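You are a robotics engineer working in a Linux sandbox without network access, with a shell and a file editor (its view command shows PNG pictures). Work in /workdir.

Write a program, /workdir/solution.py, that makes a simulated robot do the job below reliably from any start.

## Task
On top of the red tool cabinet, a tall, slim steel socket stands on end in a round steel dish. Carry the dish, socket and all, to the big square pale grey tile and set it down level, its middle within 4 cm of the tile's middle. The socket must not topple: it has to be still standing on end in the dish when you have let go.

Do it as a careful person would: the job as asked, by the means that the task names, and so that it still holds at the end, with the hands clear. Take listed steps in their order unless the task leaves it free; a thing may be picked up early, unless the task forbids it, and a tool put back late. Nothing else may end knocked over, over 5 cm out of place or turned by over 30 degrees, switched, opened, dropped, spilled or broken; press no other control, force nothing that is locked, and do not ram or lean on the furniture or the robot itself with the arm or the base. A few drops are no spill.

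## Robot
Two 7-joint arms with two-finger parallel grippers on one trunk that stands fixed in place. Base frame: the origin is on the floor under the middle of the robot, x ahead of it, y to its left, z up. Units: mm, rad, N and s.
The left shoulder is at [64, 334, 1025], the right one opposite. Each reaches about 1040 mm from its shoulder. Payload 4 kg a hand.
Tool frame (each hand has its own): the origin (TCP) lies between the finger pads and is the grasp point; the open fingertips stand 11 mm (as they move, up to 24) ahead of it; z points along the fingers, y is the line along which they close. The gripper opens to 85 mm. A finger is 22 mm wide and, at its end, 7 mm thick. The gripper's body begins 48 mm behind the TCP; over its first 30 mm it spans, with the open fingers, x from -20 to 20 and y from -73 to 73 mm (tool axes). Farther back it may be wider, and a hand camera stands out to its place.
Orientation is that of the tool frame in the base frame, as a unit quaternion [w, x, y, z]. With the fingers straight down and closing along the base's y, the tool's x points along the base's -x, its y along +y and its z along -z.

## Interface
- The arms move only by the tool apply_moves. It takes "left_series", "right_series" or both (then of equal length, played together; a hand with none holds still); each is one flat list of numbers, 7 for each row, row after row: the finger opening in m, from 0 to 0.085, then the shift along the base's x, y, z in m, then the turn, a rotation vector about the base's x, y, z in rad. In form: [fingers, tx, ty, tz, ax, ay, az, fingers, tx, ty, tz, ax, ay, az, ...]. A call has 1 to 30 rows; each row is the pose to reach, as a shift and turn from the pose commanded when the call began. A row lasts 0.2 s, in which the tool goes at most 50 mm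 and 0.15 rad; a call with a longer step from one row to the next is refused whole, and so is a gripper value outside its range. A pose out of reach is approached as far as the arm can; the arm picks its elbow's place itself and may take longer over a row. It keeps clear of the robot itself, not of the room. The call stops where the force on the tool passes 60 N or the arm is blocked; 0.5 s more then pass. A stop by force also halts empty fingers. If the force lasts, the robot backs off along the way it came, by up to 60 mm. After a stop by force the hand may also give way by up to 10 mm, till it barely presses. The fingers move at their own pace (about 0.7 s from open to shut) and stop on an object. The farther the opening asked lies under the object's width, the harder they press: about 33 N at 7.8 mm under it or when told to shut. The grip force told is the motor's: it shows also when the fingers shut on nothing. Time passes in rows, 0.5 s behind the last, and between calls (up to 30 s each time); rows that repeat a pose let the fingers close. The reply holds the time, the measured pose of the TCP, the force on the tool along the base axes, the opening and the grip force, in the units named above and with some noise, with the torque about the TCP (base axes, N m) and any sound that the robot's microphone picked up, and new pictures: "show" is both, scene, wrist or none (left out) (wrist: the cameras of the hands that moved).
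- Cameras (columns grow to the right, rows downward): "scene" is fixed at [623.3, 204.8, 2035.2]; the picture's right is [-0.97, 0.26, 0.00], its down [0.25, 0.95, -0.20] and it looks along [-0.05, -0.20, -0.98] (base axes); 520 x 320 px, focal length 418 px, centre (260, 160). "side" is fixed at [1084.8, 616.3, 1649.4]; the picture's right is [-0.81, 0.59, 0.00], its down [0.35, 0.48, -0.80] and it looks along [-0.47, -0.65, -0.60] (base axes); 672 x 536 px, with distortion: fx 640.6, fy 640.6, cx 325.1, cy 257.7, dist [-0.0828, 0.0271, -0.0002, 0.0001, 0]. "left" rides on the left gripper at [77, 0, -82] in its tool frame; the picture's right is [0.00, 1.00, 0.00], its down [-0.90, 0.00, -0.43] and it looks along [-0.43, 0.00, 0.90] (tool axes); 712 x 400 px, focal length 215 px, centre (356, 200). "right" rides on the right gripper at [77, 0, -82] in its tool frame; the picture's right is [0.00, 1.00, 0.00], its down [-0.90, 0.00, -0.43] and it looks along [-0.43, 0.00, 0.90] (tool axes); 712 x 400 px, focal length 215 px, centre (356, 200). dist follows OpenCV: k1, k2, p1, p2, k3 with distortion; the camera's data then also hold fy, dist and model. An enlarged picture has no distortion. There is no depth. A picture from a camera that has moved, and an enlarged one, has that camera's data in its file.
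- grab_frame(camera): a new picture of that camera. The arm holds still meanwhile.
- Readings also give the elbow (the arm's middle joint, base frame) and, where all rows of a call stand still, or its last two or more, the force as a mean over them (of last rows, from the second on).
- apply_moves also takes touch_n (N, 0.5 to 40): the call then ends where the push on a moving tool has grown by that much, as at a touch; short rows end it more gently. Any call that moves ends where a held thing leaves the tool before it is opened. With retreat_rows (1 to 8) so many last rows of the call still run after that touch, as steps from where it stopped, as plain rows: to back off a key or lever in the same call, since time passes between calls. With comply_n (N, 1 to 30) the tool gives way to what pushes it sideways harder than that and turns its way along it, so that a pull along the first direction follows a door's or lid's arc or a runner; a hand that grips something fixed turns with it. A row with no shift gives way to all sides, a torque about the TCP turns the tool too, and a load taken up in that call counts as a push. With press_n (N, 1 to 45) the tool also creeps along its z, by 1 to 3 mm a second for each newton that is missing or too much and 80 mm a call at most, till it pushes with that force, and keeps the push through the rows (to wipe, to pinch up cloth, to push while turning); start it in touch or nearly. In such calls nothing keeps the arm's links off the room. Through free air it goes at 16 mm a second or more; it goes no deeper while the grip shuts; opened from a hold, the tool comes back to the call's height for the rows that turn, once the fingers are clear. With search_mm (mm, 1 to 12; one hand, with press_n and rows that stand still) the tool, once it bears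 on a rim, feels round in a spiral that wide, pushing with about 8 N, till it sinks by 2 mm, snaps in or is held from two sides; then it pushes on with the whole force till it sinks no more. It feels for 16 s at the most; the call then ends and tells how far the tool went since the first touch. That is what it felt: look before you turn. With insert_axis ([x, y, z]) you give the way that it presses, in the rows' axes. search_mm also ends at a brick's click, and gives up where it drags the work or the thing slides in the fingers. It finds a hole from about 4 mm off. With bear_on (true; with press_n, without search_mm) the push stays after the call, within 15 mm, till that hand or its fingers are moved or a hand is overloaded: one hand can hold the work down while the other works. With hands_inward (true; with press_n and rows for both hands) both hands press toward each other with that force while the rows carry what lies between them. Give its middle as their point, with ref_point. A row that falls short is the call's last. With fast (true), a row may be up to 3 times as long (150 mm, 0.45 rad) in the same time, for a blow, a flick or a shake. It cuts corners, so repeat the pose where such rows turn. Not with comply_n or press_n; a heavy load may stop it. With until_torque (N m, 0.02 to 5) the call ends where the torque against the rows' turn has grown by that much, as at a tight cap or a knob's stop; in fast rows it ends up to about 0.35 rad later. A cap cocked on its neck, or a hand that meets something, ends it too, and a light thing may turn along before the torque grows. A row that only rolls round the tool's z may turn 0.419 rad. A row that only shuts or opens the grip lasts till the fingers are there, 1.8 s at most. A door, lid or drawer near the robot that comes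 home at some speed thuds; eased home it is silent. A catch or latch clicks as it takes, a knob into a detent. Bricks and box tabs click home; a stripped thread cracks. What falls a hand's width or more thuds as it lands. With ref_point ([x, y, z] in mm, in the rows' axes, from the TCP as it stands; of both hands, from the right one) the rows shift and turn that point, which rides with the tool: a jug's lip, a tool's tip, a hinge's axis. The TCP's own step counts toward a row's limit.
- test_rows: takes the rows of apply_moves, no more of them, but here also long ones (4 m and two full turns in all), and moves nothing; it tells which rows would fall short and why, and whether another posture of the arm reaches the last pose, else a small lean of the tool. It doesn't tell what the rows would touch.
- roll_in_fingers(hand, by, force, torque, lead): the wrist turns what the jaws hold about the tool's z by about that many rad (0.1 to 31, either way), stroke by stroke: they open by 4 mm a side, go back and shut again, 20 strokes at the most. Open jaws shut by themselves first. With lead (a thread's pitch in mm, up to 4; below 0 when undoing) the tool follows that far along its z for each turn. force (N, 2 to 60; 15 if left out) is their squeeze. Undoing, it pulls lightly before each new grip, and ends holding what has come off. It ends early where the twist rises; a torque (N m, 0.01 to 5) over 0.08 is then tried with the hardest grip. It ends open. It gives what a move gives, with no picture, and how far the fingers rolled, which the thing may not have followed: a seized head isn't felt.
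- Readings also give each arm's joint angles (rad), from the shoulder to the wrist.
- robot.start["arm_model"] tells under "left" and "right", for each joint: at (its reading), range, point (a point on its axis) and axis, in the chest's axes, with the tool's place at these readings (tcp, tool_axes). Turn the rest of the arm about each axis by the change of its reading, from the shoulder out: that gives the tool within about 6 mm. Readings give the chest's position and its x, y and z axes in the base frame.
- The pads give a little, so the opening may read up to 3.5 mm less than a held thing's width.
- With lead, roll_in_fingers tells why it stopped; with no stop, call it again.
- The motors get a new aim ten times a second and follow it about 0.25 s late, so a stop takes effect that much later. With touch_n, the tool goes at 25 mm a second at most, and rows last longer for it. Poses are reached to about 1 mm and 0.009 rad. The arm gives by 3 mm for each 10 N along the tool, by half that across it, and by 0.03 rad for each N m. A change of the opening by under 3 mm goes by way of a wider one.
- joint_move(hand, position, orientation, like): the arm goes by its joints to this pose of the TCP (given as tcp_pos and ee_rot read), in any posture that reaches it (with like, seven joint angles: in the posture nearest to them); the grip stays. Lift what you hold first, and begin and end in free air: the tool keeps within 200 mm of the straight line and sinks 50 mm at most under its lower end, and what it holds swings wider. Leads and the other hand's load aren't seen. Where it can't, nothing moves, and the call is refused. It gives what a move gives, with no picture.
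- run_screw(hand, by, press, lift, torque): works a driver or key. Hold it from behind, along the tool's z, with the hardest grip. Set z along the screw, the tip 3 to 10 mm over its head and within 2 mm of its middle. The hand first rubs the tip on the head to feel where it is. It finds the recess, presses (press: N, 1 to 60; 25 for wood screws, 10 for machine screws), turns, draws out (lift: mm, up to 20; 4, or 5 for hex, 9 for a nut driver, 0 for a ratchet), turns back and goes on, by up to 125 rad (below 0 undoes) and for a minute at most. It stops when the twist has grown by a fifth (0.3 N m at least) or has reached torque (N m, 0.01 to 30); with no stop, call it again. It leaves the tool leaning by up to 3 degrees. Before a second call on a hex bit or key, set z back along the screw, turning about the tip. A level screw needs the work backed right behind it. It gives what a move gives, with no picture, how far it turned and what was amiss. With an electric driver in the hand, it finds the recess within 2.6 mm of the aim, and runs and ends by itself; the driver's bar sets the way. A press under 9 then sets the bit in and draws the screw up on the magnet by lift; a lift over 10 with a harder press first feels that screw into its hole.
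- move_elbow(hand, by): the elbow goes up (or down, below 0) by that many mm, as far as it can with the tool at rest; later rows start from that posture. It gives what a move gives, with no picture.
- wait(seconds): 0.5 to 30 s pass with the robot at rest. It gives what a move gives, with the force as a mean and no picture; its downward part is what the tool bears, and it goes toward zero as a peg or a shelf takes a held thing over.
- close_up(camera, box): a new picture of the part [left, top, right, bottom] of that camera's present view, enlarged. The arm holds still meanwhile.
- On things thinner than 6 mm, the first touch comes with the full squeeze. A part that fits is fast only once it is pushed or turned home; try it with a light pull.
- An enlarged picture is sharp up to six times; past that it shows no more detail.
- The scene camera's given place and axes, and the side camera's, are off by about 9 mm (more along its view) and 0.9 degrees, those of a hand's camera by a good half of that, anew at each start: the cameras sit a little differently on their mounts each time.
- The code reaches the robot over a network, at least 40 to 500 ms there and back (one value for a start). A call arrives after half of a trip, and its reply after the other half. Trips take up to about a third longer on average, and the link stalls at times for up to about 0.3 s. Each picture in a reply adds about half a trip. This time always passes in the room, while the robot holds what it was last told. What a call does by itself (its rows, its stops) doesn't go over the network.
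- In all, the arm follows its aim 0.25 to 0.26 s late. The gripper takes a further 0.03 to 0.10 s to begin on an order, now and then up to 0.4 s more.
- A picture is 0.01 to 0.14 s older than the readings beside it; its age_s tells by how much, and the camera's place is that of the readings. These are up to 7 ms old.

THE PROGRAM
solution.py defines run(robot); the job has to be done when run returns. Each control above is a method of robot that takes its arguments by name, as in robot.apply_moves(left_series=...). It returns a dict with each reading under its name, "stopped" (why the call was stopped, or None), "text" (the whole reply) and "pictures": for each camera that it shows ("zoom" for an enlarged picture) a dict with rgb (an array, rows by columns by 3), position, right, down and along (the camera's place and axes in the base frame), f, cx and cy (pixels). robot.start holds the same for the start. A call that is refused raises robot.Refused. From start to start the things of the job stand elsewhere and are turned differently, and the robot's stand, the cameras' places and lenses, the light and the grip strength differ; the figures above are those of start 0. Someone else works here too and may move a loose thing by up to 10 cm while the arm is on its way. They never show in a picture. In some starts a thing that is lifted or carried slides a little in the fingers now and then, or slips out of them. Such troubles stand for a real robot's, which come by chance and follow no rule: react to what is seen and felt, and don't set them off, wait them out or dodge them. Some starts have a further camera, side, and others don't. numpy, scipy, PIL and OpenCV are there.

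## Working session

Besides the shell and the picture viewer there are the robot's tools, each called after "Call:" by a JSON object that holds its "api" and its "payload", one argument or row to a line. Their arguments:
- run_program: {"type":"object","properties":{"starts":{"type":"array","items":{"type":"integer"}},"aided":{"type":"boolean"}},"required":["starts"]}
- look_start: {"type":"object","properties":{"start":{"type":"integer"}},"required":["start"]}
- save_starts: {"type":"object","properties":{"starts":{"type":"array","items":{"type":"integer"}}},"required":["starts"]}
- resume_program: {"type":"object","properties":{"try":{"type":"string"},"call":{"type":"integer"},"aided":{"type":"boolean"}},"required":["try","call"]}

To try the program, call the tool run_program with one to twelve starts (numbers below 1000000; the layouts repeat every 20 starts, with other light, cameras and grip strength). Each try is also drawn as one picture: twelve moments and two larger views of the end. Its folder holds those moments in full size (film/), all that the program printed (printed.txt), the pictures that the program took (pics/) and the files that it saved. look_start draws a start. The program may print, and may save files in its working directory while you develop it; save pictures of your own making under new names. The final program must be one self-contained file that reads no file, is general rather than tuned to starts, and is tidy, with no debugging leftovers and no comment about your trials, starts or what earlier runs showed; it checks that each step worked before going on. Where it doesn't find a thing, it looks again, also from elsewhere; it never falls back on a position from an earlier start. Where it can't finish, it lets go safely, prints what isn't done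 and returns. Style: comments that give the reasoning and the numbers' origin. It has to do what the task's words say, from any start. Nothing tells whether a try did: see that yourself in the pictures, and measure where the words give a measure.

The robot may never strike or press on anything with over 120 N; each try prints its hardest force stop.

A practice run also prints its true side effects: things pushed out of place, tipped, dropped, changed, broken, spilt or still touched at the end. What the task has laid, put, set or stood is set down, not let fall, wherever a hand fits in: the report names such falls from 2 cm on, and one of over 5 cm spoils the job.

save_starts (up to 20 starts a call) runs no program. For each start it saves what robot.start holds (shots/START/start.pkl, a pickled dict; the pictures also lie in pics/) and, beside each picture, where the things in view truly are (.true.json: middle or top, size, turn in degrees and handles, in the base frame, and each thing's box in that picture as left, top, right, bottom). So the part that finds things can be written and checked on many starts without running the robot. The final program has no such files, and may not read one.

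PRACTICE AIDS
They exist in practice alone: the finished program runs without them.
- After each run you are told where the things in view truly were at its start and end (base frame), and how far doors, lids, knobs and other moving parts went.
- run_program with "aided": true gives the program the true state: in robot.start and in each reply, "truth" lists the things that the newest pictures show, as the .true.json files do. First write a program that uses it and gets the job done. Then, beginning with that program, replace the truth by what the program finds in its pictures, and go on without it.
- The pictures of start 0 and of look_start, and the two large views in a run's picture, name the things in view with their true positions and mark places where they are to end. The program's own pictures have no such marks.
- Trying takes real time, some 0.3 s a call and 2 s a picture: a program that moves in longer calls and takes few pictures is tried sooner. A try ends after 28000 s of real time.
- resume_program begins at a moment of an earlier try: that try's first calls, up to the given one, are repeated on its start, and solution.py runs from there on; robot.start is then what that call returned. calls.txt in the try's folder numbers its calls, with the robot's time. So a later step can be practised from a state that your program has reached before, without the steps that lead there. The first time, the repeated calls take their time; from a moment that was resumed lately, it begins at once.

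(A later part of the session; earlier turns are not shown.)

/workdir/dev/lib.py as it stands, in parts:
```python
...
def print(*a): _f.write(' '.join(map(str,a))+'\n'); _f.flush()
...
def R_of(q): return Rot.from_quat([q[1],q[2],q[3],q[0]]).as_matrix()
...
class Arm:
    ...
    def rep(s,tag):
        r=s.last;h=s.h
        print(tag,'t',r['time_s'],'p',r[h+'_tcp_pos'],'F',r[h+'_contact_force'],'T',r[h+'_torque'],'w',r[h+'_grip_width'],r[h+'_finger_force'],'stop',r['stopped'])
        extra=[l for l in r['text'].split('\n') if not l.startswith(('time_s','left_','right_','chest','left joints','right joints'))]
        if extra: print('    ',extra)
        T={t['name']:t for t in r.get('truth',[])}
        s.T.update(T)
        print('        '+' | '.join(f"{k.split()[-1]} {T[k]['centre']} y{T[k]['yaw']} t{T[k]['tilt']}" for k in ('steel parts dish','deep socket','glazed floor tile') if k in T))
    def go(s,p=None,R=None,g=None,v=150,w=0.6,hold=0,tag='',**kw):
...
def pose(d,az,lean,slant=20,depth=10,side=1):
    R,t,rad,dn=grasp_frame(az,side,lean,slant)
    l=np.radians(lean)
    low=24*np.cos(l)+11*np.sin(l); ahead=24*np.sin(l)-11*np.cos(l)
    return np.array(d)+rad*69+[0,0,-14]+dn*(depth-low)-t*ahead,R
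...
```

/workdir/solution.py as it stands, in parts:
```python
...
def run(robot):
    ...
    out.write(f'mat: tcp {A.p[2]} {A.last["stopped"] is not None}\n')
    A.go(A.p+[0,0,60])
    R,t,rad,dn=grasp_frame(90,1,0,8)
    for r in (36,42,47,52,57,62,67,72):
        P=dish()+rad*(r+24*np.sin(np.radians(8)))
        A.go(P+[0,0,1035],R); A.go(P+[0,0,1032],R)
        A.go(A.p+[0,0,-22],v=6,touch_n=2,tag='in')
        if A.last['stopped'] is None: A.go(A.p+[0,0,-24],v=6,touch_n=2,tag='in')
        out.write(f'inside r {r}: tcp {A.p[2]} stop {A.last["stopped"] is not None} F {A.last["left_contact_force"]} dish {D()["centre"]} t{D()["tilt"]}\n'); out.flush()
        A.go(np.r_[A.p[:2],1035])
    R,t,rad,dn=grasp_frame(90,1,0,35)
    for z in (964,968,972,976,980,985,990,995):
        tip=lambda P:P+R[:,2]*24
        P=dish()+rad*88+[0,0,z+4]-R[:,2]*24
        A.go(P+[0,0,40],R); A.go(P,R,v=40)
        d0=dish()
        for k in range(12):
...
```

```bash
cd /workdir; cat > dev/lib2.py <<'EOF'
HANDS=('left','right'); SIDE={'left':1,'right':-1}
class Both:
    def __init__(s,robot):
        s.robot=robot; s.last=robot.start; s.g={h:85. for h in HANDS}; s.log=[]; s.T={t['name']:t for t in robot.start.get('truth',[])}
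    def p(s,h): return np.array(s.last[h+'_tcp_pos'])
    def R(s,h): return R_of(s.last[h+'_ee_rot'])
    def rep(s,tag):
        r=s.last
        T={t['name']:t for t in r.get('truth',[])}; s.T.update(T)
        extra=[l[:110] for l in r['text'].split('\n') if not l.startswith(('time_s','left_','right_','chest','left joints','right joints'))]
        f=lambda v:'('+','.join(f'{x:.0f}' for x in v)+')'
        line=f"{tag} t{r['time_s']:.0f} "+' '.join(f"{h[0].upper()} z{r[h+'_tcp_pos'][2]:.0f} F{f(r[h+'_contact_force'])} w{r[h+'_grip_width']} g{r[h+'_finger_force']:.0f}" for h in HANDS)
        if 'steel parts dish' in T:
            D=T['steel parts dish']; line+=f" | D{f(D['centre'])} y{D['yaw']:.0f} t{D['tilt']}"
            if 'deep socket' in T: line+=f" S{f(np.array(T['deep socket']['centre'])-D['centre'])} t{T['deep socket']['tilt']}"
        print(line,extra or '')
    def go(s,tg={},g=None,v=150,w=0.6,hold=0,tag='',base=None,**kw):
        if g is not None: s.g={h:g for h in HANDS}
        d={}
        for h in HANDS:
            p0,R0=base[h] if base else (s.p(h),s.R(h))
            p,R=tg.get(h,(p0,R0))
            d[h]=(np.array(p)-p0,Rot.from_matrix(R@R0.T).as_rotvec())
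        L=max(np.linalg.norm(x[0]) for x in d.values()); A=max(np.linalg.norm(x[1]) for x in d.values())
        n=min(int(np.ceil(max(L/v,A/w,0.2)/0.2)),30-hold)
        u=np.arange(1,n+1)/n
        if A/n<0.09 and L/n<30: u=(1-np.cos(np.pi*u))/2
        u=np.r_[u,np.ones(hold)]
        ser={h+'_series':[float(x) for k in u for x in (s.g[h]/1000,*(d[h][0]*k/1000),*(d[h][1]*k))] for h in HANDS}
        s.last=s.robot.apply_moves(**ser,**kw); s.log.append(s.last); s.rep(tag)
        return s.last
    def shift(s,dv,**kw):
        return s.go({h:(s.p(h)+dv,s.R(h)) for h in HANDS},**kw)
SH={'left':np.array([62,333,1025.]),'right':np.array([62,-333,1025.])}
def plan2(d,g):
    for lean in (25,30,35,40,45,50,55):
        best=None
        for az in range(-30,31,5):
            w=0
            for h in HANDS:
              for c in (d,g):
                P,R=pose(c,az,lean,side=SIDE[h])
                w=max(w,np.linalg.norm(P+[0,0,70]-309.5*R[:,2]-SH[h]))
            if best is None or w<best[0]: best=(w,az,lean)
        if best[0]<690: return best
    return best
def turn2(B):
    tg={}
    for h in HANDS:
        m=B.robot.start['arm_model'][h]
        tg[h]=(np.array([400,SIDE[h]*250,1190]),Rot.from_rotvec(-np.radians(120)*np.sign(m['at'][6])*np.array(m['axis'][6])).as_matrix()@B.R(h))
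    B.go(tg,tag='turn')
EOF
cat > dev/aided2.py <<'EOF'
def run(robot):
    B=Both(robot)
    B.rep('start')
    dish=lambda:np.r_[B.T['steel parts dish']['centre'][:2],1002.]
    tile=lambda:np.r_[B.T['glazed floor tile']['centre'][:2],1011.]
    w,az,lean=plan2(dish(),tile()); print('plan',w,az,lean)
    def at(c,up=0):
        o={}
        for h in HANDS:
            P,R=pose(c,az,lean,side=SIDE[h]); o[h]=(P+[0,0,up],R)
        return o
    turn2(B)
    B.go(at(dish(),100),g=26,tag='hover',show='both')
    B.go(at(dish(),50),tag='hover2')
    B.go(at(dish(),3),v=40,tag='down',touch_n=3)
    B.go(g=12,hold=1,tag='c12')
    B.go(at(dish(),0),v=10,tag='seat')
    for g in (9,6,3,0): B.go(g=g,hold=1,tag=f'c{g}')
    B.shift(np.array([0,0,22]),v=15,hold=4,tag='lift',show='both')
    way=(tile()-dish())*[1,1,0]
    for k in range(5):
        B.shift(way/5,v=40,hold=3,tag='carry')
    for k in range(10):
        r=B.shift(np.array([0,0,-2.5 if k else -8]),v=8,hold=4,tag='lower')
        if r['left_contact_force'][2]+r['right_contact_force'][2]>-1: break
    for g in (9,12,26): B.go(g=g,hold=1,tag=f'o{g}')
    B.shift(np.array([0,0,80]),v=60,tag='up',show='both')
    pickle.dump([robot.start]+B.log,open('log.pkl','wb'))
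EOF
cat dev/lib.py dev/lib2.py dev/aided2.py > solution.py
```

```text
(no output)
```

Call:
{"api": "run_program", "payload": {
  "starts": [9,11,0,15],
  "aided": true
}}

```text
start 9: the program ran to its end; ended at 58 s after 23 calls; force stops 0; side effects: none; picture: runs/008_start9/film.png
truly, at the start (base frame, mm): steel parts dish middle [610.0, 180.0, 981.0], turned -90.0 degrees; glazed floor tile middle [691.0, -226.0, 964.0], turned -178.0 degrees; vice jaw middle [340.0, 690.0, 1010.0], slid to 0.0 (shut 0.0, open 80.0); vice screw bar middle [265.0, 690.0, 986.0], turned to 0.0 degrees (shut 0.0, open 200.0); top tool cabinet drawer middle [544.0, -50.0, 852.0], slid to 0.0 (shut 0.0, open 375.0)
truly, at the end (base frame, mm): steel parts dish middle [691.0, -225.0, 990.0], turned -89.0 degrees; glazed floor tile middle [691.0, -226.0, 964.0], turned -178.0 degrees; deep socket middle [691.0, -225.0, 1020.0], turned -88.0 degrees; top tool cabinet drawer middle [544.0, -50.0, 852.0], slid to 0.0 (shut 0.0, open 375.0); wood offcut middle [830.0, 150.0, 970.0], turned -90.0 degrees
truly, parts that move: vice jaw slides from 0 (shut) to 80 (open) mm: 0 at the start, 0 to 0 on the way, 0 at the end; vice screw bar turns from 0 (shut) to 200 (open) degrees: 0 at the start, 0 to 0 on the way, 0 at the end; top tool cabinet drawer slides from 0 (shut) to 375 (open) mm: 0 at the start, 0 to 0 on the way, 0 at the end

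start 11: the program ran to its end; ended at 52 s after 21 calls; force stops 0; side effects: none; picture: runs/008_start11/film.png
truly, at the start (base frame, mm): steel parts dish middle [630.0, 176.0, 981.0], turned -90.0 degrees; glazed floor tile middle [734.0, -214.0, 964.0], turned 104.0 degrees; vice jaw middle [390.0, 640.0, 1010.0], slid to 0.0 (shut 0.0, open 80.0); vice screw bar middle [315.0, 640.0, 986.0], turned to 0.0 degrees (shut 0.0, open 200.0)
truly, at the end (base frame, mm): steel parts dish middle [735.0, -216.0, 990.0], turned -89.0 degrees; glazed floor tile middle [734.0, -214.0, 964.0], turned 104.0 degrees; deep socket middle [734.0, -215.0, 1020.0], turned -89.0 degrees; top tool cabinet drawer middle [594.0, -100.0, 852.0], slid to 0.0 (shut 0.0, open 375.0); wood offcut middle [850.0, 146.0, 970.0], turned -90.0 degrees; second tool cabinet drawer middle [594.0, -100.0, 726.0], slid to 0.0 (shut 0.0, open 375.0)
truly, parts that move: vice jaw slides from 0 (shut) to 80 (open) mm: 0 at the start, 0 to 0 on the way, 0 at the end; vice screw bar turns from 0 (shut) to 200 (open) degrees: 0 at the start, 0 to 0 on the way, 0 at the end; top tool cabinet drawer slides from 0 (shut) to 375 (open) mm: 0 at the start, 0 to 0 on the way, 0 at the end; second tool cabinet drawer slides from 0 (shut) to 375 (open) mm: 0 at the start, 0 to 0 on the way, 0 at the end; third tool cabinet drawer slides from 0 (shut) to 375 (open) mm: 0 at the start, 0 to 0 on the way, 0 at the end

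start 0: the program ran to its end; ended at 56 s after 21 calls; force stops 0; side effects: none; picture: runs/008_start0/film.png
truly, at the start (base frame, mm): steel parts dish middle [707.0, 230.0, 981.0], turned -90.0 degrees; glazed floor tile middle [740.0, -80.0, 964.0], turned 119.0 degrees; deep socket middle [707.0, 230.0, 1011.0], turned -90.0 degrees
truly, at the end (base frame, mm): steel parts dish middle [738.0, -80.0, 990.0], turned -90.0 degrees; glazed floor tile middle [740.0, -80.0, 964.0], turned 119.0 degrees; deep socket middle [740.0, -81.0, 1020.0], turned -90.0 degrees; top tool cabinet drawer middle [644.0, 0.0, 852.0], slid to 0.0 (shut 0.0, open 375.0); wood offcut middle [927.0, 200.0, 970.0], turned -90.0 degrees
truly, parts that move: top tool cabinet drawer slides from 0 (shut) to 375 (open) mm: 0 at the start, 0 to 0 on the way, 0 at the end

start 15: the program ran to its end; ended at 53 s after 22 calls; force stops 0; side effects: none; picture: runs/008_start15/film.png
truly, at the start (base frame, mm): steel parts dish middle [680.0, 177.0, 981.0], turned -90.0 degrees; glazed floor tile middle [715.0, -170.0, 964.0], turned 107.0 degrees; deep socket middle [680.0, 177.0, 1011.0], turned -90.0 degrees
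truly, at the end (base frame, mm): steel parts dish middle [715.0, -170.0, 990.0], turned -91.0 degrees; glazed floor tile middle [715.0, -170.0, 964.0], turned 107.0 degrees; deep socket middle [715.0, -170.0, 1020.0], turned -91.0 degrees; top tool cabinet drawer middle [644.0, -100.0, 852.0], slid to 0.0 (shut 0.0, open 375.0); wood offcut middle [900.0, 147.0, 970.0], turned -90.0 degrees
truly, parts that move: vice jaw slides from 0 (shut) to 80 (open) mm: 0 at the start, 0 to 0 on the way, 0 at the end; vice screw bar turns from 0 (shut) to 200 (open) degrees: 0 at the start, 0 to 0 on the way, 0 at the end; top tool cabinet drawer slides from 0 (shut) to 375 (open) mm: 0 at the start, 0 to 0 on the way, 0 at the end
```

```bash
cd /workdir; for s in 9 11 0 15; do echo == $s; grep -v -E '^(start|turn|hover2|o12|o26)' runs/008_start$s/trace.txt; done
```

```text
== 9
plan 686.273566425723 5 30
hover t8 L z1103 F(-0,-0,0) w25.7 g0 R z1103 F(-0,0,-1) w25.5 g0 | D(610,180,981) y-90 t0 S(0,0,30) t0 
down t12 L z1007 F(0,0,0) w25.7 g0 R z1004 F(-0,-1,0) w25.5 g0 | D(610,180,981) y-90 t0 S(0,0,30) t0 
c12 t13 L z1007 F(0,0,0) w11.8 g0 R z1004 F(-0,-0,0) w11.6 g0 | D(610,180,981) y-90 t0 S(0,0,30) t0 
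seat t14 L z1003 F(-1,0,0) w11.8 g0 R z1004 F(0,-1,-0) w11.6 g0 | D(610,180,981) y-90 t0 S(0,0,30) t0 
c9 t16 L z1004 F(0,-1,0) w8.7 g1 R z1004 F(-0,-0,-0) w9.2 g0 | D(610,180,981) y-90 t0 S(0,0,30) t0 
c6 t17 L z1004 F(1,-2,1) w6.5 g3 R z1004 F(-1,2,2) w7.3 g2 | D(610,180,981) y-90 t0 S(0,0,30) t0 
c3 t19 L z1004 F(-0,-3,1) w5.9 g22 R z1003 F(0,3,1) w6.1 g8 | D(611,179,981) y-88 t0 S(1,0,30) t0 
c0 t25 L z1004 F(0,-4,2) w5.9 g22 R z1003 F(0,3,1) w6.1 g7 | D(611,179,981) y-88 t0 S(1,0,30) t0 
lift t28 L z1022 F(-1,-4,-3) w5.9 g22 R z1023 F(1,3,-2) w6.1 g7 | D(611,179,1000) y-88 t1 S(0,0,30) t1 
carry t31 L z1022 F(-1,-5,-3) w5.9 g21 R z1024 F(2,5,-2) w6.6 g8 | D(627,99,1000) y-88 t1 S(1,0,30) t1 
carry t35 L z1022 F(-1,-3,-3) w5.9 g21 R z1024 F(2,3,-2) w6.6 g8 | D(643,18,1000) y-88 t1 S(1,0,30) t1 
carry t38 L z1022 F(-1,-3,-2) w5.9 g22 R z1023 F(1,3,-2) w6.6 g7 | D(659,-64,1000) y-88 t1 S(1,1,30) t1 
carry t42 L z1022 F(-1,-3,-3) w5.9 g21 R z1024 F(1,3,-3) w6.6 g8 | D(674,-144,1000) y-88 t1 S(1,0,30) t1 
carry t45 L z1022 F(-1,-4,-3) w5.9 g21 R z1024 F(-0,3,-0) w6.6 g8 | D(691,-225,1000) y-88 t1 S(1,1,30) t1 
lower t47 L z1014 F(-0,-4,-2) w5.9 g21 R z1016 F(-0,3,-2) w6.6 g8 | D(690,-225,992) y-88 t1 S(1,0,30) t1 
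lower t49 L z1013 F(-2,-5,-1) w5.9 g21 R z1014 F(-0,2,-0) w6.0 g8 | D(690,-225,991) y-88 t1 S(1,0,30) t1 
lower t51 L z1013 F(-3,-1,1) w5.9 g21 R z1014 F(-0,3,1) w6.0 g8 | D(691,-225,990) y-88 t1 S(0,0,30) t1 
o9 t53 L z1012 F(-1,-2,0) w10.1 g2 R z1013 F(-0,1,0) w10.2 g1 | D(691,-225,990) y-88 t0 S(0,0,30) t0 
up t57 L z1091 F(0,-0,-1) w25.6 g0 R z1093 F(0,0,0) w26.7 g0 | D(691,-225,990) y-89 t0 S(0,0,30) t0 
== 11
plan 689.8259217930113 0 35
hover t8 L z1103 F(-0,-0,-1) w25.7 g0 R z1103 F(0,0,-1) w25.8 g0 | D(630,176,981) y-90 t0 S(0,0,30) t0 
down t12 L z1007 F(0,-0,0) w25.7 g0 R z1005 F(0,-1,0) w25.8 g0 | D(630,176,981) y-90 t0 S(0,0,30) t0 
c12 t14 L z1007 F(0,0,0) w11.7 g0 R z1005 F(-1,0,1) w12.7 g0 | D(630,176,981) y-90 t0 S(0,0,30) t0 
seat t15 L z1003 F(0,-1,0) w11.7 g0 R z1002 F(-1,-0,0) w12.0 g0 | D(630,176,981) y-90 t0 S(0,0,30) t0 
c9 t16 L z1003 F(-0,-1,0) w8.5 g1 R z1003 F(-1,2,-1) w9.1 g1 | D(630,176,981) y-90 t0 S(0,0,30) t0 
c6 t18 L z1004 F(-0,-3,1) w6.9 g2 R z1004 F(-0,2,0) w6.6 g1 | D(630,176,981) y-90 t0 S(0,0,30) t0 
c3 t20 L z1004 F(-1,-3,2) w6.4 g19 R z1004 F(1,3,1) w5.8 g20 | D(631,175,981) y-89 t0 S(0,0,30) t0 
c0 t21 L z1004 F(-0,-2,3) w6.4 g18 R z1004 F(1,2,1) w5.8 g20 | D(631,175,981) y-89 t0 S(0,0,30) t0 
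lift t24 L z1024 F(-1,-3,-0) w5.6 g21 R z1023 F(1,3,-3) w6.5 g21 | D(631,174,999) y-89 t1 S(1,1,30) t1 
carry t28 L z1024 F(-2,-3,0) w5.6 g21 R z1024 F(1,2,-4) w6.5 g21 | D(652,97,999) y-89 t2 S(0,0,30) t2 
carry t31 L z1026 F(-3,1,2) w4.8 g20 R z1022 F(3,-1,-5) w6.8 g22 | D(673,16,995) y-89 t3 S(1,2,30) t3 
carry t35 L z1025 F(-3,2,0) w4.8 g20 R z1024 F(2,-1,-5) w7.2 g22 | D(693,-62,996) y-89 t4 S(1,2,30) t4 
carry t38 L z1025 F(-2,2,1) w4.8 g19 R z1025 F(3,-2,-5) w7.2 g22 | D(714,-139,997) y-89 t4 S(1,2,30) t4 
carry t42 L z1025 F(-2,2,1) w4.8 g20 R z1025 F(3,-2,-5) w7.2 g22 | D(735,-217,997) y-89 t4 S(0,2,30) t4 
lower t44 L z1022 F(-2,1,4) w4.8 g20 R z1020 F(2,-3,-3) w7.2 g22 | D(735,-217,993) y-89 t4 S(1,2,30) t4 
o9 t46 L z1022 F(-1,-0,0) w10.0 g0 R z1017 F(-0,-1,-1) w9.2 g1 | D(735,-216,990) y-89 t0 S(-1,1,30) t0 
up t51 L z1098 F(-0,-0,0) w25.6 g0 R z1096 F(-0,1,-0) w26.5 g0 | D(735,-216,990) y-89 t0 S(-1,1,30) t0 
== 0
plan 676.3969468201859 0 35
hover t9 L z1103 F(0,1,0) w26.4 g0 R z1102 F(-0,-1,-0) w26.1 g0 | D(707,230,981) y-90 t0 S(0,0,30) t0 
down t14 L z1007 F(-0,-0,1) w26.4 g0 R z1006 F(0,-0,0) w26.1 g0 | D(707,230,981) y-90 t0 S(0,0,30) t0 
c12 t15 L z1007 F(-0,0,0) w12.5 g0 R z1005 F(0,-0,-1) w12.0 g0 | D(707,230,981) y-90 t0 S(0,0,30) t0 
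seat t16 L z1002 F(1,-1,1) w12.5 g0 R z1003 F(1,0,0) w12.0 g0 | D(707,230,981) y-90 t0 S(0,0,30) t0 
c9 t18 L z1002 F(1,-2,1) w9.9 g1 R z1003 F(-1,2,-0) w9.1 g1 | D(707,230,981) y-90 t0 S(0,0,30) t0 
c6 t20 L z1003 F(-0,-2,2) w6.9 g1 R z1004 F(-1,2,1) w7.2 g1 | D(707,230,981) y-90 t0 S(0,0,30) t0 
c3 t21 L z1003 F(1,-3,0) w6.4 g12 R z1004 F(-0,3,1) w6.1 g32 | D(707,230,981) y-90 t0 S(0,0,30) t0 
c0 t27 L z1003 F(-0,-3,0) w6.4 g13 R z1004 F(0,2,2) w6.1 g32 | D(707,230,981) y-90 t0 S(0,0,30) t0 
lift t30 L z1022 F(3,-1,-4) w6.3 g14 R z1024 F(-3,2,0) w5.6 g32 | D(707,233,997) y-91 t3 S(1,-1,30) t3 
carry t34 L z1023 F(2,-0,-3) w7.1 g15 R z1026 F(-3,-0,-0) w5.2 g31 | D(713,171,996) y-91 t4 S(2,-2,30) t4 
carry t37 L z1023 F(3,0,-4) w7.1 g15 R z1026 F(-3,-0,1) w5.2 g31 | D(720,108,997) y-91 t4 S(1,-2,30) t4 
carry t40 L z1023 F(3,0,-4) w7.1 g15 R z1026 F(-3,1,1) w5.2 g30 | D(727,45,997) y-91 t4 S(1,-2,30) t4 
carry t43 L z1022 F(3,-1,-4) w7.1 g15 R z1025 F(-4,1,0) w5.2 g31 | D(733,-17,996) y-91 t4 S(1,-2,30) t4 
carry t46 L z1023 F(5,-1,-5) w7.1 g15 R z1026 F(-4,0,1) w5.2 g31 | D(740,-80,996) y-91 t4 S(1,-2,30) t4 
lower t48 L z1018 F(4,1,-2) w6.7 g13 R z1022 F(-4,1,5) w5.2 g31 | D(740,-80,992) y-91 t3 S(1,-2,30) t3 
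o9 t50 L z1016 F(-0,1,-0) w9.0 g1 R z1022 F(0,0,-0) w9.9 g0 | D(738,-80,990) y-90 t1 S(2,-1,30) t1 
up t55 L z1097 F(-0,-0,-0) w26.7 g0 R z1097 F(0,0,0) w26.2 g0 | D(738,-80,990) y-90 t0 S(2,-1,30) t0 
== 15
plan 689.5530308631965 10 25
hover t8 L z1102 F(1,-0,0) w26.1 g0 R z1103 F(1,-0,0) w26.5 g0 | D(680,177,981) y-90 t0 S(0,0,30) t0 
down t12 L z1006 F(-0,-0,-0) w26.1 g0 R z1008 F(-1,-0,-0) w26.5 g0 | D(680,177,981) y-90 t0 S(0,0,30) t0 
c12 t13 L z1006 F(-0,-1,-0) w12.1 g0 R z1008 F(0,1,0) w12.4 g0 | D(680,177,981) y-90 t0 S(0,0,30) t0 
seat t14 L z1004 F(-0,0,0) w12.1 g0 R z1002 F(1,-0,-1) w12.4 g0 | D(680,177,981) y-90 t0 S(0,0,30) t0 
c9 t15 L z1004 F(1,0,-0) w9.0 g0 R z1002 F(-0,1,0) w8.7 g0 | D(680,177,981) y-90 t0 S(0,0,30) t0 
c6 t16 L z1004 F(0,-3,1) w6.3 g1 R z1003 F(0,3,2) w6.0 g2 | D(680,177,981) y-90 t0 S(0,0,30) t0 
c3 t19 L z1006 F(3,-3,1) w5.2 g12 R z1003 F(-2,3,0) w3.2 g35 | D(681,178,982) y-91 t1 S(0,0,30) t1 
c0 t24 L z1006 F(2,-3,2) w5.2 g12 R z1003 F(-2,4,2) w3.2 g35 | D(681,178,982) y-91 t1 S(0,0,30) t1 
lift t27 L z1025 F(1,-3,-2) w5.2 g12 R z1020 F(-2,2,-2) w2.7 g35 | D(680,178,1000) y-91 t2 S(0,0,30) t2 
carry t30 L z1024 F(3,-2,-2) w4.8 g12 R z1020 F(-1,3,-2) w2.7 g36 | D(687,109,1000) y-91 t2 S(1,-1,30) t2 
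carry t34 L z1025 F(2,-4,-2) w4.8 g12 R z1021 F(-2,4,-2) w2.7 g35 | D(694,39,1000) y-91 t2 S(1,0,30) t2 
carry t36 L z1025 F(2,-4,-1) w4.8 g12 R z1020 F(-2,4,-3) w2.7 g35 | D(701,-31,1000) y-91 t2 S(1,-1,30) t2 
carry t39 L z1025 F(3,-3,-1) w4.8 g12 R z1020 F(-3,3,-4) w2.7 g35 | D(708,-100,1000) y-91 t2 S(1,-1,30) t2 
carry t42 L z1024 F(1,-4,-1) w4.8 g12 R z1020 F(-1,3,-3) w2.7 g35 | D(716,-169,999) y-91 t2 S(0,-1,30) t2 
lower t45 L z1017 F(2,-3,-2) w4.8 g11 R z1012 F(-3,3,-2) w2.7 g35 | D(715,-169,992) y-91 t2 S(1,-1,30) t2 
lower t46 L z1016 F(3,-4,0) w4.8 g11 R z1011 F(-4,2,-1) w2.7 g35 | D(715,-170,991) y-91 t2 S(1,0,30) t2 
o9 t48 L z1016 F(-0,-0,-0) w10.1 g0 R z1011 F(-0,1,-1) w10.0 g0 | D(715,-170,990) y-91 t0 S(0,0,30) t0 
up t53 L z1096 F(-1,0,1) w26.2 g0 R z1094 F(0,-0,-0) w25.9 g0 | D(715,-170,990) y-91 t0 S(0,0,30) t0 
```

```bash
cd /workdir; sed -i 's/for g in (9,6,3,0)/for g in (9,6,0)/' dev/aided2.py
sed -i "s/        print(line,extra or '')/        if 'glazed floor tile' in T: line+=' T'+f(T['glazed floor tile']['centre'][:2])\n        print(line,extra or '')/" dev/lib2.py
cat dev/lib.py dev/lib2.py dev/aided2.py > solution.py
cat > dev/sum2.py <<'EOF'
import sys,glob,re,numpy as np
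for d in sorted(glob.glob(f'/workdir/runs/{sys.argv[1]}_start*'),key=lambda s:int(s.split('start')[-1])):
    out=[];pd=pt=None
    for l in open(d+'/trace.txt'):
        m=re.match(r'(\w+) t(\d+) L z(\d+) F\((.*?)\) w(\S+) g(\S+) R z(\d+) F\((.*?)\) w(\S+) g(\S+) \| D\((.*?)\) y(\S+) t(\d+)(?: S\((.*?)\) t(\d+))?(?: T\((.*?)\))?(.*)',l)
        if not m: continue
        tag,t,zl,Fl,wl,gl,zr,Fr,wr,gr,D,y,tl,S,st,T,ex=m.groups(); D=np.array(eval(D))
        if tag in('turn','hover','hover2','down','c12','seat') and pd is not None and np.abs(D-pd).max()>2: out.append(f'DISH MOVED {tag} t{t} {D-pd} y{y} S{S}')
        pd=D
        if T:
            T=np.array(eval(T))
            if pt is not None and np.abs(T-pt).max()>2: out.append(f'TILE MOVED {tag} t{t} {T-pt}')
            pt=T
        if tag=='c0': out.append(f'g{gl},{gr} w{wl},{wr}')
        if tag in('c0','lift','carry'): out.append(f"{D[2]-(int(zl)+int(zr))/2:.0f}/{tl}")
        if tag=='up': out.append(f'S({S}) t{st}')
        if ex.strip(): out.append(f'!!{tag}{ex[:120]}')
    print(d.split('_')[-1],' '.join(out))
EOF
```

```text
(no output)
```

Call:
{"api": "run_program", "payload": {
  "starts": [18,19,20,21,22,23,24,25,26,27,28,29],
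  "aided": true
}}

```text
start 18: the program ran to its end; ended at 55 s after 21 calls; force stops 0; side effects: none; picture: runs/009_start18/film.png
truly, at the start (base frame, mm): steel parts dish middle [660.0, 130.0, 981.0], turned -90.0 degrees; glazed floor tile middle [694.0, -222.0, 964.0], turned -163.0 degrees; deep socket middle [660.0, 130.0, 1011.0], turned -90.0 degrees; top tool cabinet drawer middle [594.0, -100.0, 852.0], slid to 0.0 (shut 0.0, open 375.0)
truly, at the end (base frame, mm): steel parts dish middle [695.0, -223.0, 990.0], turned -90.0 degrees; glazed floor tile middle [694.0, -222.0, 964.0], turned -163.0 degrees; deep socket middle [695.0, -223.0, 1020.0], turned -90.0 degrees; top tool cabinet drawer middle [594.0, -100.0, 852.0], slid to 0.0 (shut 0.0, open 375.0); wood offcut middle [880.0, 100.0, 970.0], turned -90.0 degrees; second tool cabinet drawer middle [594.0, -100.0, 726.0], slid to 0.0 (shut 0.0, open 375.0)
truly, parts that move: top tool cabinet drawer slides from 0 (shut) to 375 (open) mm: 0 at the start, 0 to 0 on the way, 0 at the end; vice jaw slides from 0 (shut) to 80 (open) mm: 0 at the start, 0 to 0 on the way, 0 at the end; vice screw bar turns from 0 (shut) to 200 (open) degrees: 0 at the start, 0 to 0 on the way, 0 at the end; second tool cabinet drawer slides from 0 (shut) to 375 (open) mm: 0 at the start, 0 to 0 on the way, 0 at the end

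start 19: the program ran to its end; ended at 54 s after 21 calls; force stops 0; side effects: none; picture: runs/009_start19/film.png
truly, at the start (base frame, mm): steel parts dish middle [680.0, 130.0, 981.0], turned -90.0 degrees; glazed floor tile middle [664.0, -188.0, 964.0], turned 11.0 degrees; vice jaw middle [390.0, 640.0, 1010.0], slid to 0.0 (shut 0.0, open 80.0); vice screw bar middle [315.0, 640.0, 986.0], turned to 0.0 degrees (shut 0.0, open 200.0)
truly, at the end (base frame, mm): steel parts dish middle [667.0, -189.0, 990.0], turned -92.0 degrees; glazed floor tile middle [664.0, -188.0, 964.0], turned 11.0 degrees; deep socket middle [667.0, -189.0, 1020.0], turned -92.0 degrees; top tool cabinet drawer middle [594.0, -100.0, 852.0], slid to 0.0 (shut 0.0, open 375.0); wood offcut middle [900.0, 100.0, 970.0], turned -90.0 degrees
truly, parts that move: vice jaw slides from 0 (shut) to 80 (open) mm: 0 at the start, 0 to 0 on the way, 0 at the end; vice screw bar turns from 0 (shut) to 200 (open) degrees: 0 at the start, 0 to 0 on the way, 0 at the end; top tool cabinet drawer slides from 0 (shut) to 375 (open) mm: 0 at the start, 0 to 0 on the way, 0 at the end

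start 20: the program ran to its end; ended at 51 s after 22 calls; force stops 0; side effects: none; picture: runs/009_start20/film.png
truly, at the start (base frame, mm): steel parts dish middle [707.0, 230.0, 981.0], turned -90.0 degrees; glazed floor tile middle [740.0, -80.0, 964.0], turned 119.0 degrees; deep socket middle [707.0, 230.0, 1011.0], turned -90.0 degrees
truly, at the end (base frame, mm): steel parts dish middle [740.0, -79.0, 990.0], turned -90.0 degrees; glazed floor tile middle [740.0, -80.0, 964.0], turned 119.0 degrees; deep socket middle [740.0, -79.0, 1020.0], turned -90.0 degrees; top tool cabinet drawer middle [644.0, 0.0, 852.0], slid to 0.0 (shut 0.0, open 375.0); wood offcut middle [927.0, 200.0, 970.0], turned -90.0 degrees
truly, parts that move: top tool cabinet drawer slides from 0 (shut) to 375 (open) mm: 0 at the start, 0 to 0 on the way, 0 at the end

start 21: the program ran to its end; ended at 46 s after 21 calls; force stops 0; side effects: none; picture: runs/009_start21/film.png
truly, at the start (base frame, mm): steel parts dish middle [590.0, 130.0, 981.0], turned -90.0 degrees; glazed floor tile middle [696.0, -170.0, 964.0], turned 54.0 degrees; deep socket middle [590.0, 130.0, 1011.0], turned -90.0 degrees; top tool cabinet drawer middle [594.0, -100.0, 852.0], slid to 0.0 (shut 0.0, open 375.0)
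truly, at the end (base frame, mm): steel parts dish middle [697.0, -170.0, 990.0], turned -90.0 degrees; glazed floor tile middle [696.0, -170.0, 964.0], turned 54.0 degrees; deep socket middle [696.0, -171.0, 1020.0], turned -89.0 degrees; top tool cabinet drawer middle [594.0, -100.0, 852.0], slid to 0.0 (shut 0.0, open 375.0); wood offcut middle [810.0, 100.0, 970.0], turned -90.0 degrees
truly, parts that move: top tool cabinet drawer slides from 0 (shut) to 375 (open) mm: 0 at the start, 0 to 0 on the way, 0 at the end; vice jaw slides from 0 (shut) to 80 (open) mm: 0 at the start, 0 to 0 on the way, 0 at the end; vice screw bar turns from 0 (shut) to 200 (open) degrees: 0 at the start, 0 to 0 on the way, 0 at the end

start 22: the program ran to its end; ended at 46 s after 20 calls; force stops 0; side effects: none; picture: runs/009_start22/film.png
truly, at the start (base frame, mm): steel parts dish middle [536.0, 130.0, 981.0], turned -90.0 degrees; glazed floor tile middle [653.0, -197.0, 964.0], turned 34.0 degrees; deep socket middle [536.0, 130.0, 1011.0], turned -90.0 degrees; top tool cabinet drawer middle [544.0, -100.0, 852.0], slid to 0.0 (shut 0.0, open 375.0)
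truly, at the end (base frame, mm): steel parts dish middle [653.0, -195.0, 990.0], turned -93.0 degrees; glazed floor tile middle [654.0, -201.0, 964.0], turned 34.0 degrees; deep socket middle [654.0, -194.0, 1020.0], turned -91.0 degrees; top tool cabinet drawer middle [544.0, -100.0, 852.0], slid to 0.0 (shut 0.0, open 375.0); wood offcut middle [756.0, 100.0, 970.0], turned -90.0 degrees; second tool cabinet drawer middle [544.0, -100.0, 726.0], slid to 0.0 (shut 0.0, open 375.0)
truly, parts that move: top tool cabinet drawer slides from 0 (shut) to 375 (open) mm: 0 at the start, 0 to 0 on the way, 0 at the end; vice jaw slides from 0 (shut) to 80 (open) mm: 0 at the start, 0 to 0 on the way, 0 at the end; second tool cabinet drawer slides from 0 (shut) to 375 (open) mm: 0 at the start, 0 to 0 on the way, 0 at the end

start 23: the program ran to its end; ended at 47 s after 21 calls; force stops 0; side effects: none; picture: runs/009_start23/film.png
truly, at the start (base frame, mm): steel parts dish middle [653.0, 180.0, 981.0], turned -90.0 degrees; glazed floor tile middle [704.0, -117.0, 964.0], turned -98.0 degrees; deep socket middle [653.0, 180.0, 1011.0], turned -90.0 degrees
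truly, at the end (base frame, mm): steel parts dish middle [709.0, -118.0, 990.0], turned -94.0 degrees; glazed floor tile middle [704.0, -117.0, 964.0], turned -98.0 degrees; deep socket middle [709.0, -118.0, 1020.0], turned -94.0 degrees; top tool cabinet drawer middle [644.0, -50.0, 852.0], slid to 0.0 (shut 0.0, open 375.0); wood offcut middle [873.0, 150.0, 970.0], turned -90.0 degrees; second tool cabinet drawer middle [644.0, -50.0, 726.0], slid to 0.0 (shut 0.0, open 375.0)
truly, parts that move: top tool cabinet drawer slides from 0 (shut) to 375 (open) mm: 0 at the start, 0 to 0 on the way, 0 at the end; second tool cabinet drawer slides from 0 (shut) to 375 (open) mm: 0 at the start, 0 to 0 on the way, 0 at the end; third tool cabinet drawer slides from 0 (shut) to 375 (open) mm: 0 at the start, 0 to 0 on the way, 0 at the end

start 24: the program ran to its end; ended at 49 s after 21 calls; force stops 0; side effects: none; picture: runs/009_start24/film.png
truly, at the start (base frame, mm): steel parts dish middle [630.0, 278.0, 981.0], turned -90.0 degrees; glazed floor tile middle [733.0, 14.0, 964.0], turned -8.0 degrees; deep socket middle [630.0, 278.0, 1011.0], turned -90.0 degrees; top tool cabinet drawer middle [594.0, 0.0, 852.0], slid to 0.0 (shut 0.0, open 375.0)
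truly, at the end (base frame, mm): steel parts dish middle [733.0, 14.0, 990.0], turned -91.0 degrees; glazed floor tile middle [733.0, 14.0, 964.0], turned -8.0 degrees; deep socket middle [733.0, 14.0, 1020.0], turned -91.0 degrees; wood offcut middle [850.0, 248.0, 970.0], turned -90.0 degrees; top tool cabinet drawer middle [594.0, 0.0, 852.0], slid to 0.0 (shut 0.0, open 375.0)
truly, parts that move: top tool cabinet drawer slides from 0 (shut) to 375 (open) mm: 0 at the start, 0 to 0 on the way, 0 at the end

start 25: the program ran to its end; ended at 49 s after 22 calls; force stops 0; side effects: none; picture: runs/009_start25/film.png
truly, at the start (base frame, mm): steel parts dish middle [598.0, 180.0, 981.0], turned -90.0 degrees; glazed floor tile middle [638.0, -210.0, 964.0], turned -90.0 degrees; deep socket middle [598.0, 180.0, 1011.0], turned -90.0 degrees; top tool cabinet drawer middle [594.0, -50.0, 852.0], slid to 0.0 (shut 0.0, open 375.0)
truly, at the end (base frame, mm): steel parts dish middle [639.0, -211.0, 990.0], turned -90.0 degrees; glazed floor tile middle [638.0, -210.0, 964.0], turned -90.0 degrees; deep socket middle [640.0, -211.0, 1020.0], turned -90.0 degrees; top tool cabinet drawer middle [594.0, -50.0, 852.0], slid to 0.0 (shut 0.0, open 375.0); wood offcut middle [818.0, 150.0, 970.0], turned -90.0 degrees; second tool cabinet drawer middle [594.0, -50.0, 726.0], slid to 0.0 (shut 0.0, open 375.0)
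truly, parts that move: top tool cabinet drawer slides from 0 (shut) to 375 (open) mm: 0 at the start, 0 to 0 on the way, 0 at the end; second tool cabinet drawer slides from 0 (shut) to 375 (open) mm: 0 at the start, 0 to 0 on the way, 0 at the end; third tool cabinet drawer slides from 0 (shut) to 375 (open) mm: 0 at the start, 0 to 0 on the way, 0 at the end

start 26: the program ran to its end; ended at 49 s after 22 calls; force stops 0; side effects: none; picture: runs/009_start26/film.png
truly, at the start (base frame, mm): steel parts dish middle [733.0, 180.0, 981.0], turned -90.0 degrees; glazed floor tile middle [743.0, -179.0, 964.0], turned -103.0 degrees; vice screw bar middle [365.0, 690.0, 986.0], turned to 0.0 degrees (shut 0.0, open 200.0); vice jaw middle [440.0, 690.0, 1010.0], slid to 0.0 (shut 0.0, open 80.0)
truly, at the end (base frame, mm): steel parts dish middle [744.0, -178.0, 990.0], turned -90.0 degrees; glazed floor tile middle [743.0, -179.0, 964.0], turned -103.0 degrees; deep socket middle [744.0, -178.0, 1020.0], turned -90.0 degrees; top tool cabinet drawer middle [644.0, -50.0, 852.0], slid to 0.0 (shut 0.0, open 375.0); wood offcut middle [952.0, 150.0, 970.0], turned -90.0 degrees; second tool cabinet drawer middle [644.0, -50.0, 726.0], slid to 0.0 (shut 0.0, open 375.0)
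truly, parts that move: vice screw bar turns from 0 (shut) to 200 (open) degrees: 0 at the start, 0 to 0 on the way, 0 at the end; vice jaw slides from 0 (shut) to 80 (open) mm: 0 at the start, 0 to 0 on the way, 0 at the end; top tool cabinet drawer slides from 0 (shut) to 375 (open) mm: 0 at the start, 0 to 0 on the way, 0 at the end; second tool cabinet drawer slides from 0 (shut) to 375 (open) mm: 0 at the start, 0 to 0 on the way, 0 at the end; third tool cabinet drawer slides from 0 (shut) to 375 (open) mm: 0 at the start, 0 to 0 on the way, 0 at the end

start 27: the program ran to its end; ended at 48 s after 20 calls; force stops 0; side effects: floor tile was pushed out of place; picture: runs/009_start27/film.png
truly, at the start (base frame, mm): steel parts dish middle [699.0, 180.0, 981.0], turned -90.0 degrees; glazed floor tile middle [720.0, -132.0, 964.0], turned 176.0 degrees; vice screw bar middle [365.0, 690.0, 986.0], turned to 0.0 degrees (shut 0.0, open 200.0); vice jaw middle [440.0, 690.0, 1010.0], slid to 0.0 (shut 0.0, open 80.0)
truly, at the end (base frame, mm): steel parts dish middle [722.0, -37.0, 981.0], turned -99.0 degrees; glazed floor tile middle [732.0, -232.0, 964.0], turned 180.0 degrees; deep socket middle [721.0, -53.0, 1011.0], turned -105.0 degrees; top tool cabinet drawer middle [644.0, -50.0, 852.0], slid to 0.0 (shut 0.0, open 375.0); wood offcut middle [919.0, 150.0, 970.0], turned -90.0 degrees; second tool cabinet drawer middle [644.0, -50.0, 726.0], slid to 0.0 (shut 0.0, open 375.0)
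truly, parts that move: vice screw bar turns from 0 (shut) to 200 (open) degrees: 0 at the start, 0 to 0 on the way, 0 at the end; vice jaw slides from 0 (shut) to 80 (open) mm: 0 at the start, 0 to 0 on the way, 0 at the end; top tool cabinet drawer slides from 0 (shut) to 375 (open) mm: 0 at the start, 0 to 0 on the way, 0 at the end; second tool cabinet drawer slides from 0 (shut) to 375 (open) mm: 0 at the start, 0 to 0 on the way, 0 at the end; third tool cabinet drawer slides from 0 (shut) to 375 (open) mm: 0 at the start, 0 to 0 on the way, 0 at the end

start 28: the program ran to its end; ended at 50 s after 22 calls; force stops 0; side effects: none; picture: runs/009_start28/film.png
truly, at the start (base frame, mm): steel parts dish middle [660.0, 130.0, 981.0], turned -90.0 degrees; glazed floor tile middle [662.0, -161.0, 964.0], turned -15.0 degrees; vice jaw middle [390.0, 640.0, 1010.0], slid to 0.0 (shut 0.0, open 80.0); vice screw bar middle [315.0, 640.0, 986.0], turned to 0.0 degrees (shut 0.0, open 200.0); top tool cabinet drawer middle [594.0, -100.0, 852.0], slid to 0.0 (shut 0.0, open 375.0)
truly, at the end (base frame, mm): steel parts dish middle [666.0, -162.0, 990.0], turned -92.0 degrees; glazed floor tile middle [662.0, -161.0, 964.0], turned -15.0 degrees; deep socket middle [666.0, -162.0, 1020.0], turned -92.0 degrees; top tool cabinet drawer middle [594.0, -100.0, 852.0], slid to 0.0 (shut 0.0, open 375.0); wood offcut middle [880.0, 100.0, 970.0], turned -90.0 degrees; second tool cabinet drawer middle [594.0, -100.0, 726.0], slid to 0.0 (shut 0.0, open 375.0)
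truly, parts that move: vice jaw slides from 0 (shut) to 80 (open) mm: 0 at the start, 0 to 0 on the way, 0 at the end; vice screw bar turns from 0 (shut) to 200 (open) degrees: 0 at the start, 0 to 0 on the way, 0 at the end; top tool cabinet drawer slides from 0 (shut) to 375 (open) mm: 0 at the start, 0 to 0 on the way, 0 at the end; second tool cabinet drawer slides from 0 (shut) to 375 (open) mm: 0 at the start, 0 to 0 on the way, 0 at the end; third tool cabinet drawer slides from 0 (shut) to 375 (open) mm: 0 at the start, 0 to 0 on the way, 0 at the end

start 29: the program ran to its end; ended at 53 s after 20 calls; force stops 0; side effects: none; picture: runs/009_start29/film.png
truly, at the start (base frame, mm): steel parts dish middle [610.0, 180.0, 981.0], turned -90.0 degrees; glazed floor tile middle [691.0, -226.0, 964.0], turned -178.0 degrees; vice jaw middle [340.0, 690.0, 1010.0], slid to 0.0 (shut 0.0, open 80.0); vice screw bar middle [265.0, 690.0, 986.0], turned to 0.0 degrees (shut 0.0, open 200.0); top tool cabinet drawer middle [544.0, -50.0, 852.0], slid to 0.0 (shut 0.0, open 375.0)
truly, at the end (base frame, mm): steel parts dish middle [693.0, -227.0, 990.0], turned -93.0 degrees; glazed floor tile middle [691.0, -226.0, 964.0], turned -178.0 degrees; deep socket middle [693.0, -227.0, 1020.0], turned -93.0 degrees; top tool cabinet drawer middle [544.0, -50.0, 852.0], slid to 0.0 (shut 0.0, open 375.0); wood offcut middle [830.0, 150.0, 970.0], turned -90.0 degrees
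truly, parts that move: vice jaw slides from 0 (shut) to 80 (open) mm: 0 at the start, 0 to 0 on the way, 0 at the end; vice screw bar turns from 0 (shut) to 200 (open) degrees: 0 at the start, 0 to 0 on the way, 0 at the end; top tool cabinet drawer slides from 0 (shut) to 375 (open) mm: 0 at the start, 0 to 0 on the way, 0 at the end
```

```bash
cd /workdir; python3 dev/sum2.py 009
```

```text
start18 g30,28 w6.6,5.2 -23/0 -24/1 -23/1 -23/1 -23/1 -23/1 -23/1 S(0,0,30) t0
start19 g23,20 w5.4,3.8 -24/0 -24/2 -24/2 -24/2 -24/2 -24/2 -24/2 S(0,0,30) t0
start20 g38,38 w5.9,6.0 -22/0 -22/0 -22/0 -22/0 -23/0 -23/0 -22/0 S(0,0,30) t0
start21 g38,42 w3.3,5.1 -24/1 -24/1 -24/2 -24/2 -24/4 -24/4 -24/4 S(-1,-1,30) t0
start22 g21,18 w5.5,3.7 -24/0 -38/2 -38/2 -38/2 TILE MOVED carry t31 [ 1 -4] -36/1 -36/0 -36/0 S(1,1,30) t0
start23 g32,30 w6.8,4.5 -24/0 -24/1 -26/2 -26/2 -26/2 -26/2 -26/2 S(0,0,30) t0
start24 g26,26 w6.4,5.9 -23/0 -25/2 -24/2 -24/2 -26/2 -25/2 -25/2 S(0,0,30) t0
start25 g35,32 w5.2,3.3 -23/0 -22/1 -22/1 -23/2 -22/3 -23/3 -22/3 S(1,0,30) t0
start26 g44,44 w6.0,5.8 -23/0 -24/0 -25/1 -24/1 -25/1 -24/1 -24/1 S(0,0,30) t0
start27 g21,3 w6.4,7.2 -24/0 -24/2 !!lift ['stopped in row 4 (right hand): the held thing left the tool; the commanded pose is now the measured one'] -24/2 TILE MOVED carry t30 [ 0 -6] -24/2 TILE MOVED carry t33 [  5 -62] -24/2 TILE MOVED carry t36 [  7 -32] -23/5 -26/10 !!carry ['stopped in row 5 (right hand): the held thing left the tool; the commanded pose is now the measured one'] S(-1,-16,30) t0
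start28 g22,20 w5.6,3.5 -23/0 -23/1 -24/2 -25/2 -24/2 -24/2 -24/1 S(0,0,30) t0
start29 g20,20 w6.0,5.3 -23/0 -22/1 -24/4 -23/4 -26/3 -26/3 -26/3 S(0,0,30) t0
```

```bash
cd /workdir; sed -n '/^seat/,/^o9/p' runs/009_start27/trace.txt | cut -c1-140; echo; sed -n '/^c6/,/^o9/p' runs/009_start22/trace.txt | cut -c1-140; python3 - <<'EOF'
import pickle
for s in (27,22):
    L=pickle.load(open(f'/workdir/runs/009_start{s}/log.pkl','rb'))
    for r in L[8:12]: print(s,r['time_s'],r['left_tcp_pos'],r['right_tcp_pos'],r['left_torque'],r['right_torque'],[l for l in r['text'].split('\n') if 'sound' in l.lower() or 'hear' in l])
EOF
```

```text
seat t14 L z1004 F(0,0,0) w11.6 g0 R z1004 F(-0,-0,0) w12.4 g0 | D(699,180,981) y-90 t0 S(0,0,30) t0 T(720,-132) 
c9 t16 L z1004 F(-0,-2,-0) w9.0 g1 R z1003 F(-0,1,-0) w9.8 g0 | D(699,180,981) y-90 t0 S(0,0,30) t0 T(720,-132) 
c6 t18 L z1005 F(-1,-4,2) w7.1 g2 R z1004 F(0,3,2) w6.8 g2 | D(699,180,981) y-90 t0 S(0,0,30) t0 T(720,-132) 
c0 t23 L z1005 F(-3,-2,2) w6.4 g21 R z1004 F(2,2,1) w7.2 g3 | D(699,180,981) y-89 t0 S(0,0,30) t0 T(720,-132) 
lift t25 L z1006 F(-0,-1,1) w5.7 g19 R z1006 F(-0,1,1) w6.2 g21 | D(699,179,982) y-88 t2 S(1,1,30) t2 T(720,-132) ['stopped in row 4 (right 
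carry t28 L z1006 F(1,0,0) w5.7 g20 R z1006 F(-2,2,-0) w6.2 g21 | D(704,117,982) y-88 t2 S(1,0,30) t2 T(720,-132) 
carry t30 L z1006 F(-0,5,1) w5.7 g20 R z1006 F(-0,4,1) w6.2 g21 | D(709,58,982) y-88 t2 S(1,0,30) t2 T(720,-138) 
carry t33 L z1006 F(-1,5,3) w5.7 g20 R z1006 F(-0,3,1) w6.2 g21 | D(713,-4,982) y-88 t2 S(1,0,30) t2 T(725,-200) 
carry t36 L z1012 F(-4,29,11) w8.0 g21 R z1004 F(1,30,-0) w6.2 g21 | D(718,-38,985) y-94 t5 S(1,-4,30) t5 T(732,-232) 
carry t38 L z1015 F(-0,4,-0) w9.9 g21 R z1016 F(3,4,1) w3.2 g17 | D(722,-41,990) y-99 t10 S(3,-18,27) t10 T(732,-232) ['stopped in row 5 (ri
lower t40 L z1010 F(-2,5,2) w9.9 g21 R z1017 F(1,3,10) w2.8 g17 | D(722,-40,988) y-99 t8 S(3,-17,28) t8 T(732,-232) 
o9 t42 L z1010 F(0,6,0) w9.9 g4 R z1017 F(0,0,-0) w9.9 g0 | D(722,-38,982) y-99 t1 S(-1,-16,30) t1 T(732,-232) 

c6 t17 L z1004 F(-0,-2,2) w7.2 g2 R z1004 F(0,2,0) w7.0 g0 | D(536,130,981) y-89 t0 S(1,0,30) t0 T(653,-197) 
c0 t18 L z1005 F(2,-4,1) w5.5 g21 R z1004 F(-2,3,2) w3.7 g18 | D(537,131,981) y-90 t0 S(0,0,30) t0 T(653,-197) 
lift t21 L z1025 F(0,4,-1) w2.6 g17 R z1024 F(-1,-5,-2) w3.1 g18 | D(538,129,987) y-93 t2 S(1,2,30) t2 T(653,-197) 
carry t25 L z1025 F(-0,4,0) w2.6 g18 R z1024 F(-0,-5,-3) w3.1 g18 | D(561,64,987) y-93 t2 S(0,2,29) t2 T(653,-197) 
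carry t28 L z1025 F(2,5,-0) w2.6 g17 R z1024 F(-1,-5,-4) w3.1 g18 | D(585,-1,987) y-93 t2 S(0,2,30) t2 T(653,-197) 
carry t31 L z1027 F(-2,6,3) w2.6 g17 R z1026 F(1,-3,-1) w3.1 g18 | D(608,-65,990) y-93 t1 S(0,1,30) t1 T(654,-201) 
carry t34 L z1028 F(-3,6,3) w2.6 g17 R z1025 F(1,-2,-0) w2.8 g18 | D(630,-130,990) y-93 t0 S(0,1,30) t0 T(654,-201) 
carry t37 L z1028 F(-4,6,3) w2.6 g17 R z1025 F(-0,-4,-2) w2.8 g17 | D(653,-195,990) y-93 t0 S(0,1,30) t0 T(654,-201) 
lower t40 L z1028 F(-4,8,10) w2.6 g17 R z1025 F(-0,-4,7) w2.8 g17 | D(653,-195,990) y-93 t0 S(1,1,30) t0 T(654,-201) 
o9 t41 L z1017 F(0,0,0) w9.7 g0 R z1018 F(0,-0,-0) w9.9 g0 | D(653,-195,990) y-93 t0 S(1,1,30) t0 T(654,-201) 
27 17.5 [698.9, 253.0, 1005.0] [699.0, 107.4, 1004.1] [-0.08, -0.05, -0.06] [0.02, 0.01, 0.05] []
27 23.3 [698.1, 252.6, 1004.8] [700.1, 107.2, 1004.1] [0.08, -0.14, -0.34] [0.06, -0.06, 0.09] []
27 24.6 [697.3, 252.3, 1005.7] [698.4, 106.6, 1005.9] [0.2, -0.08, -0.24] [-0.19, -0.03, 0.35] []
27 27.6 [701.2, 190.0, 1005.8] [703.2, 44.4, 1005.5] [0.25, -0.07, -0.19] [-0.14, -0.05, 0.39] []
22 16.8 [522.9, 202.5, 1004.3] [548.4, 57.3, 1004.1] [-0.05, -0.04, -0.04] [-0.01, -0.03, 0.04] []
22 18.1 [523.4, 201.9, 1004.6] [547.6, 59.0, 1004.3] [0.03, -0.04, -0.18] [-0.06, -0.13, 0.36] []
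22 21.2 [523.5, 206.9, 1025.1] [549.3, 53.6, 1023.7] [0.1, 0.02, 0.01] [-0.19, 0.01, 0.2] []
22 24.6 [546.5, 142.2, 1024.7] [571.5, -11.2, 1024.1] [0.06, 0.02, -0.01] [-0.26, -0.02, 0.18] []
```

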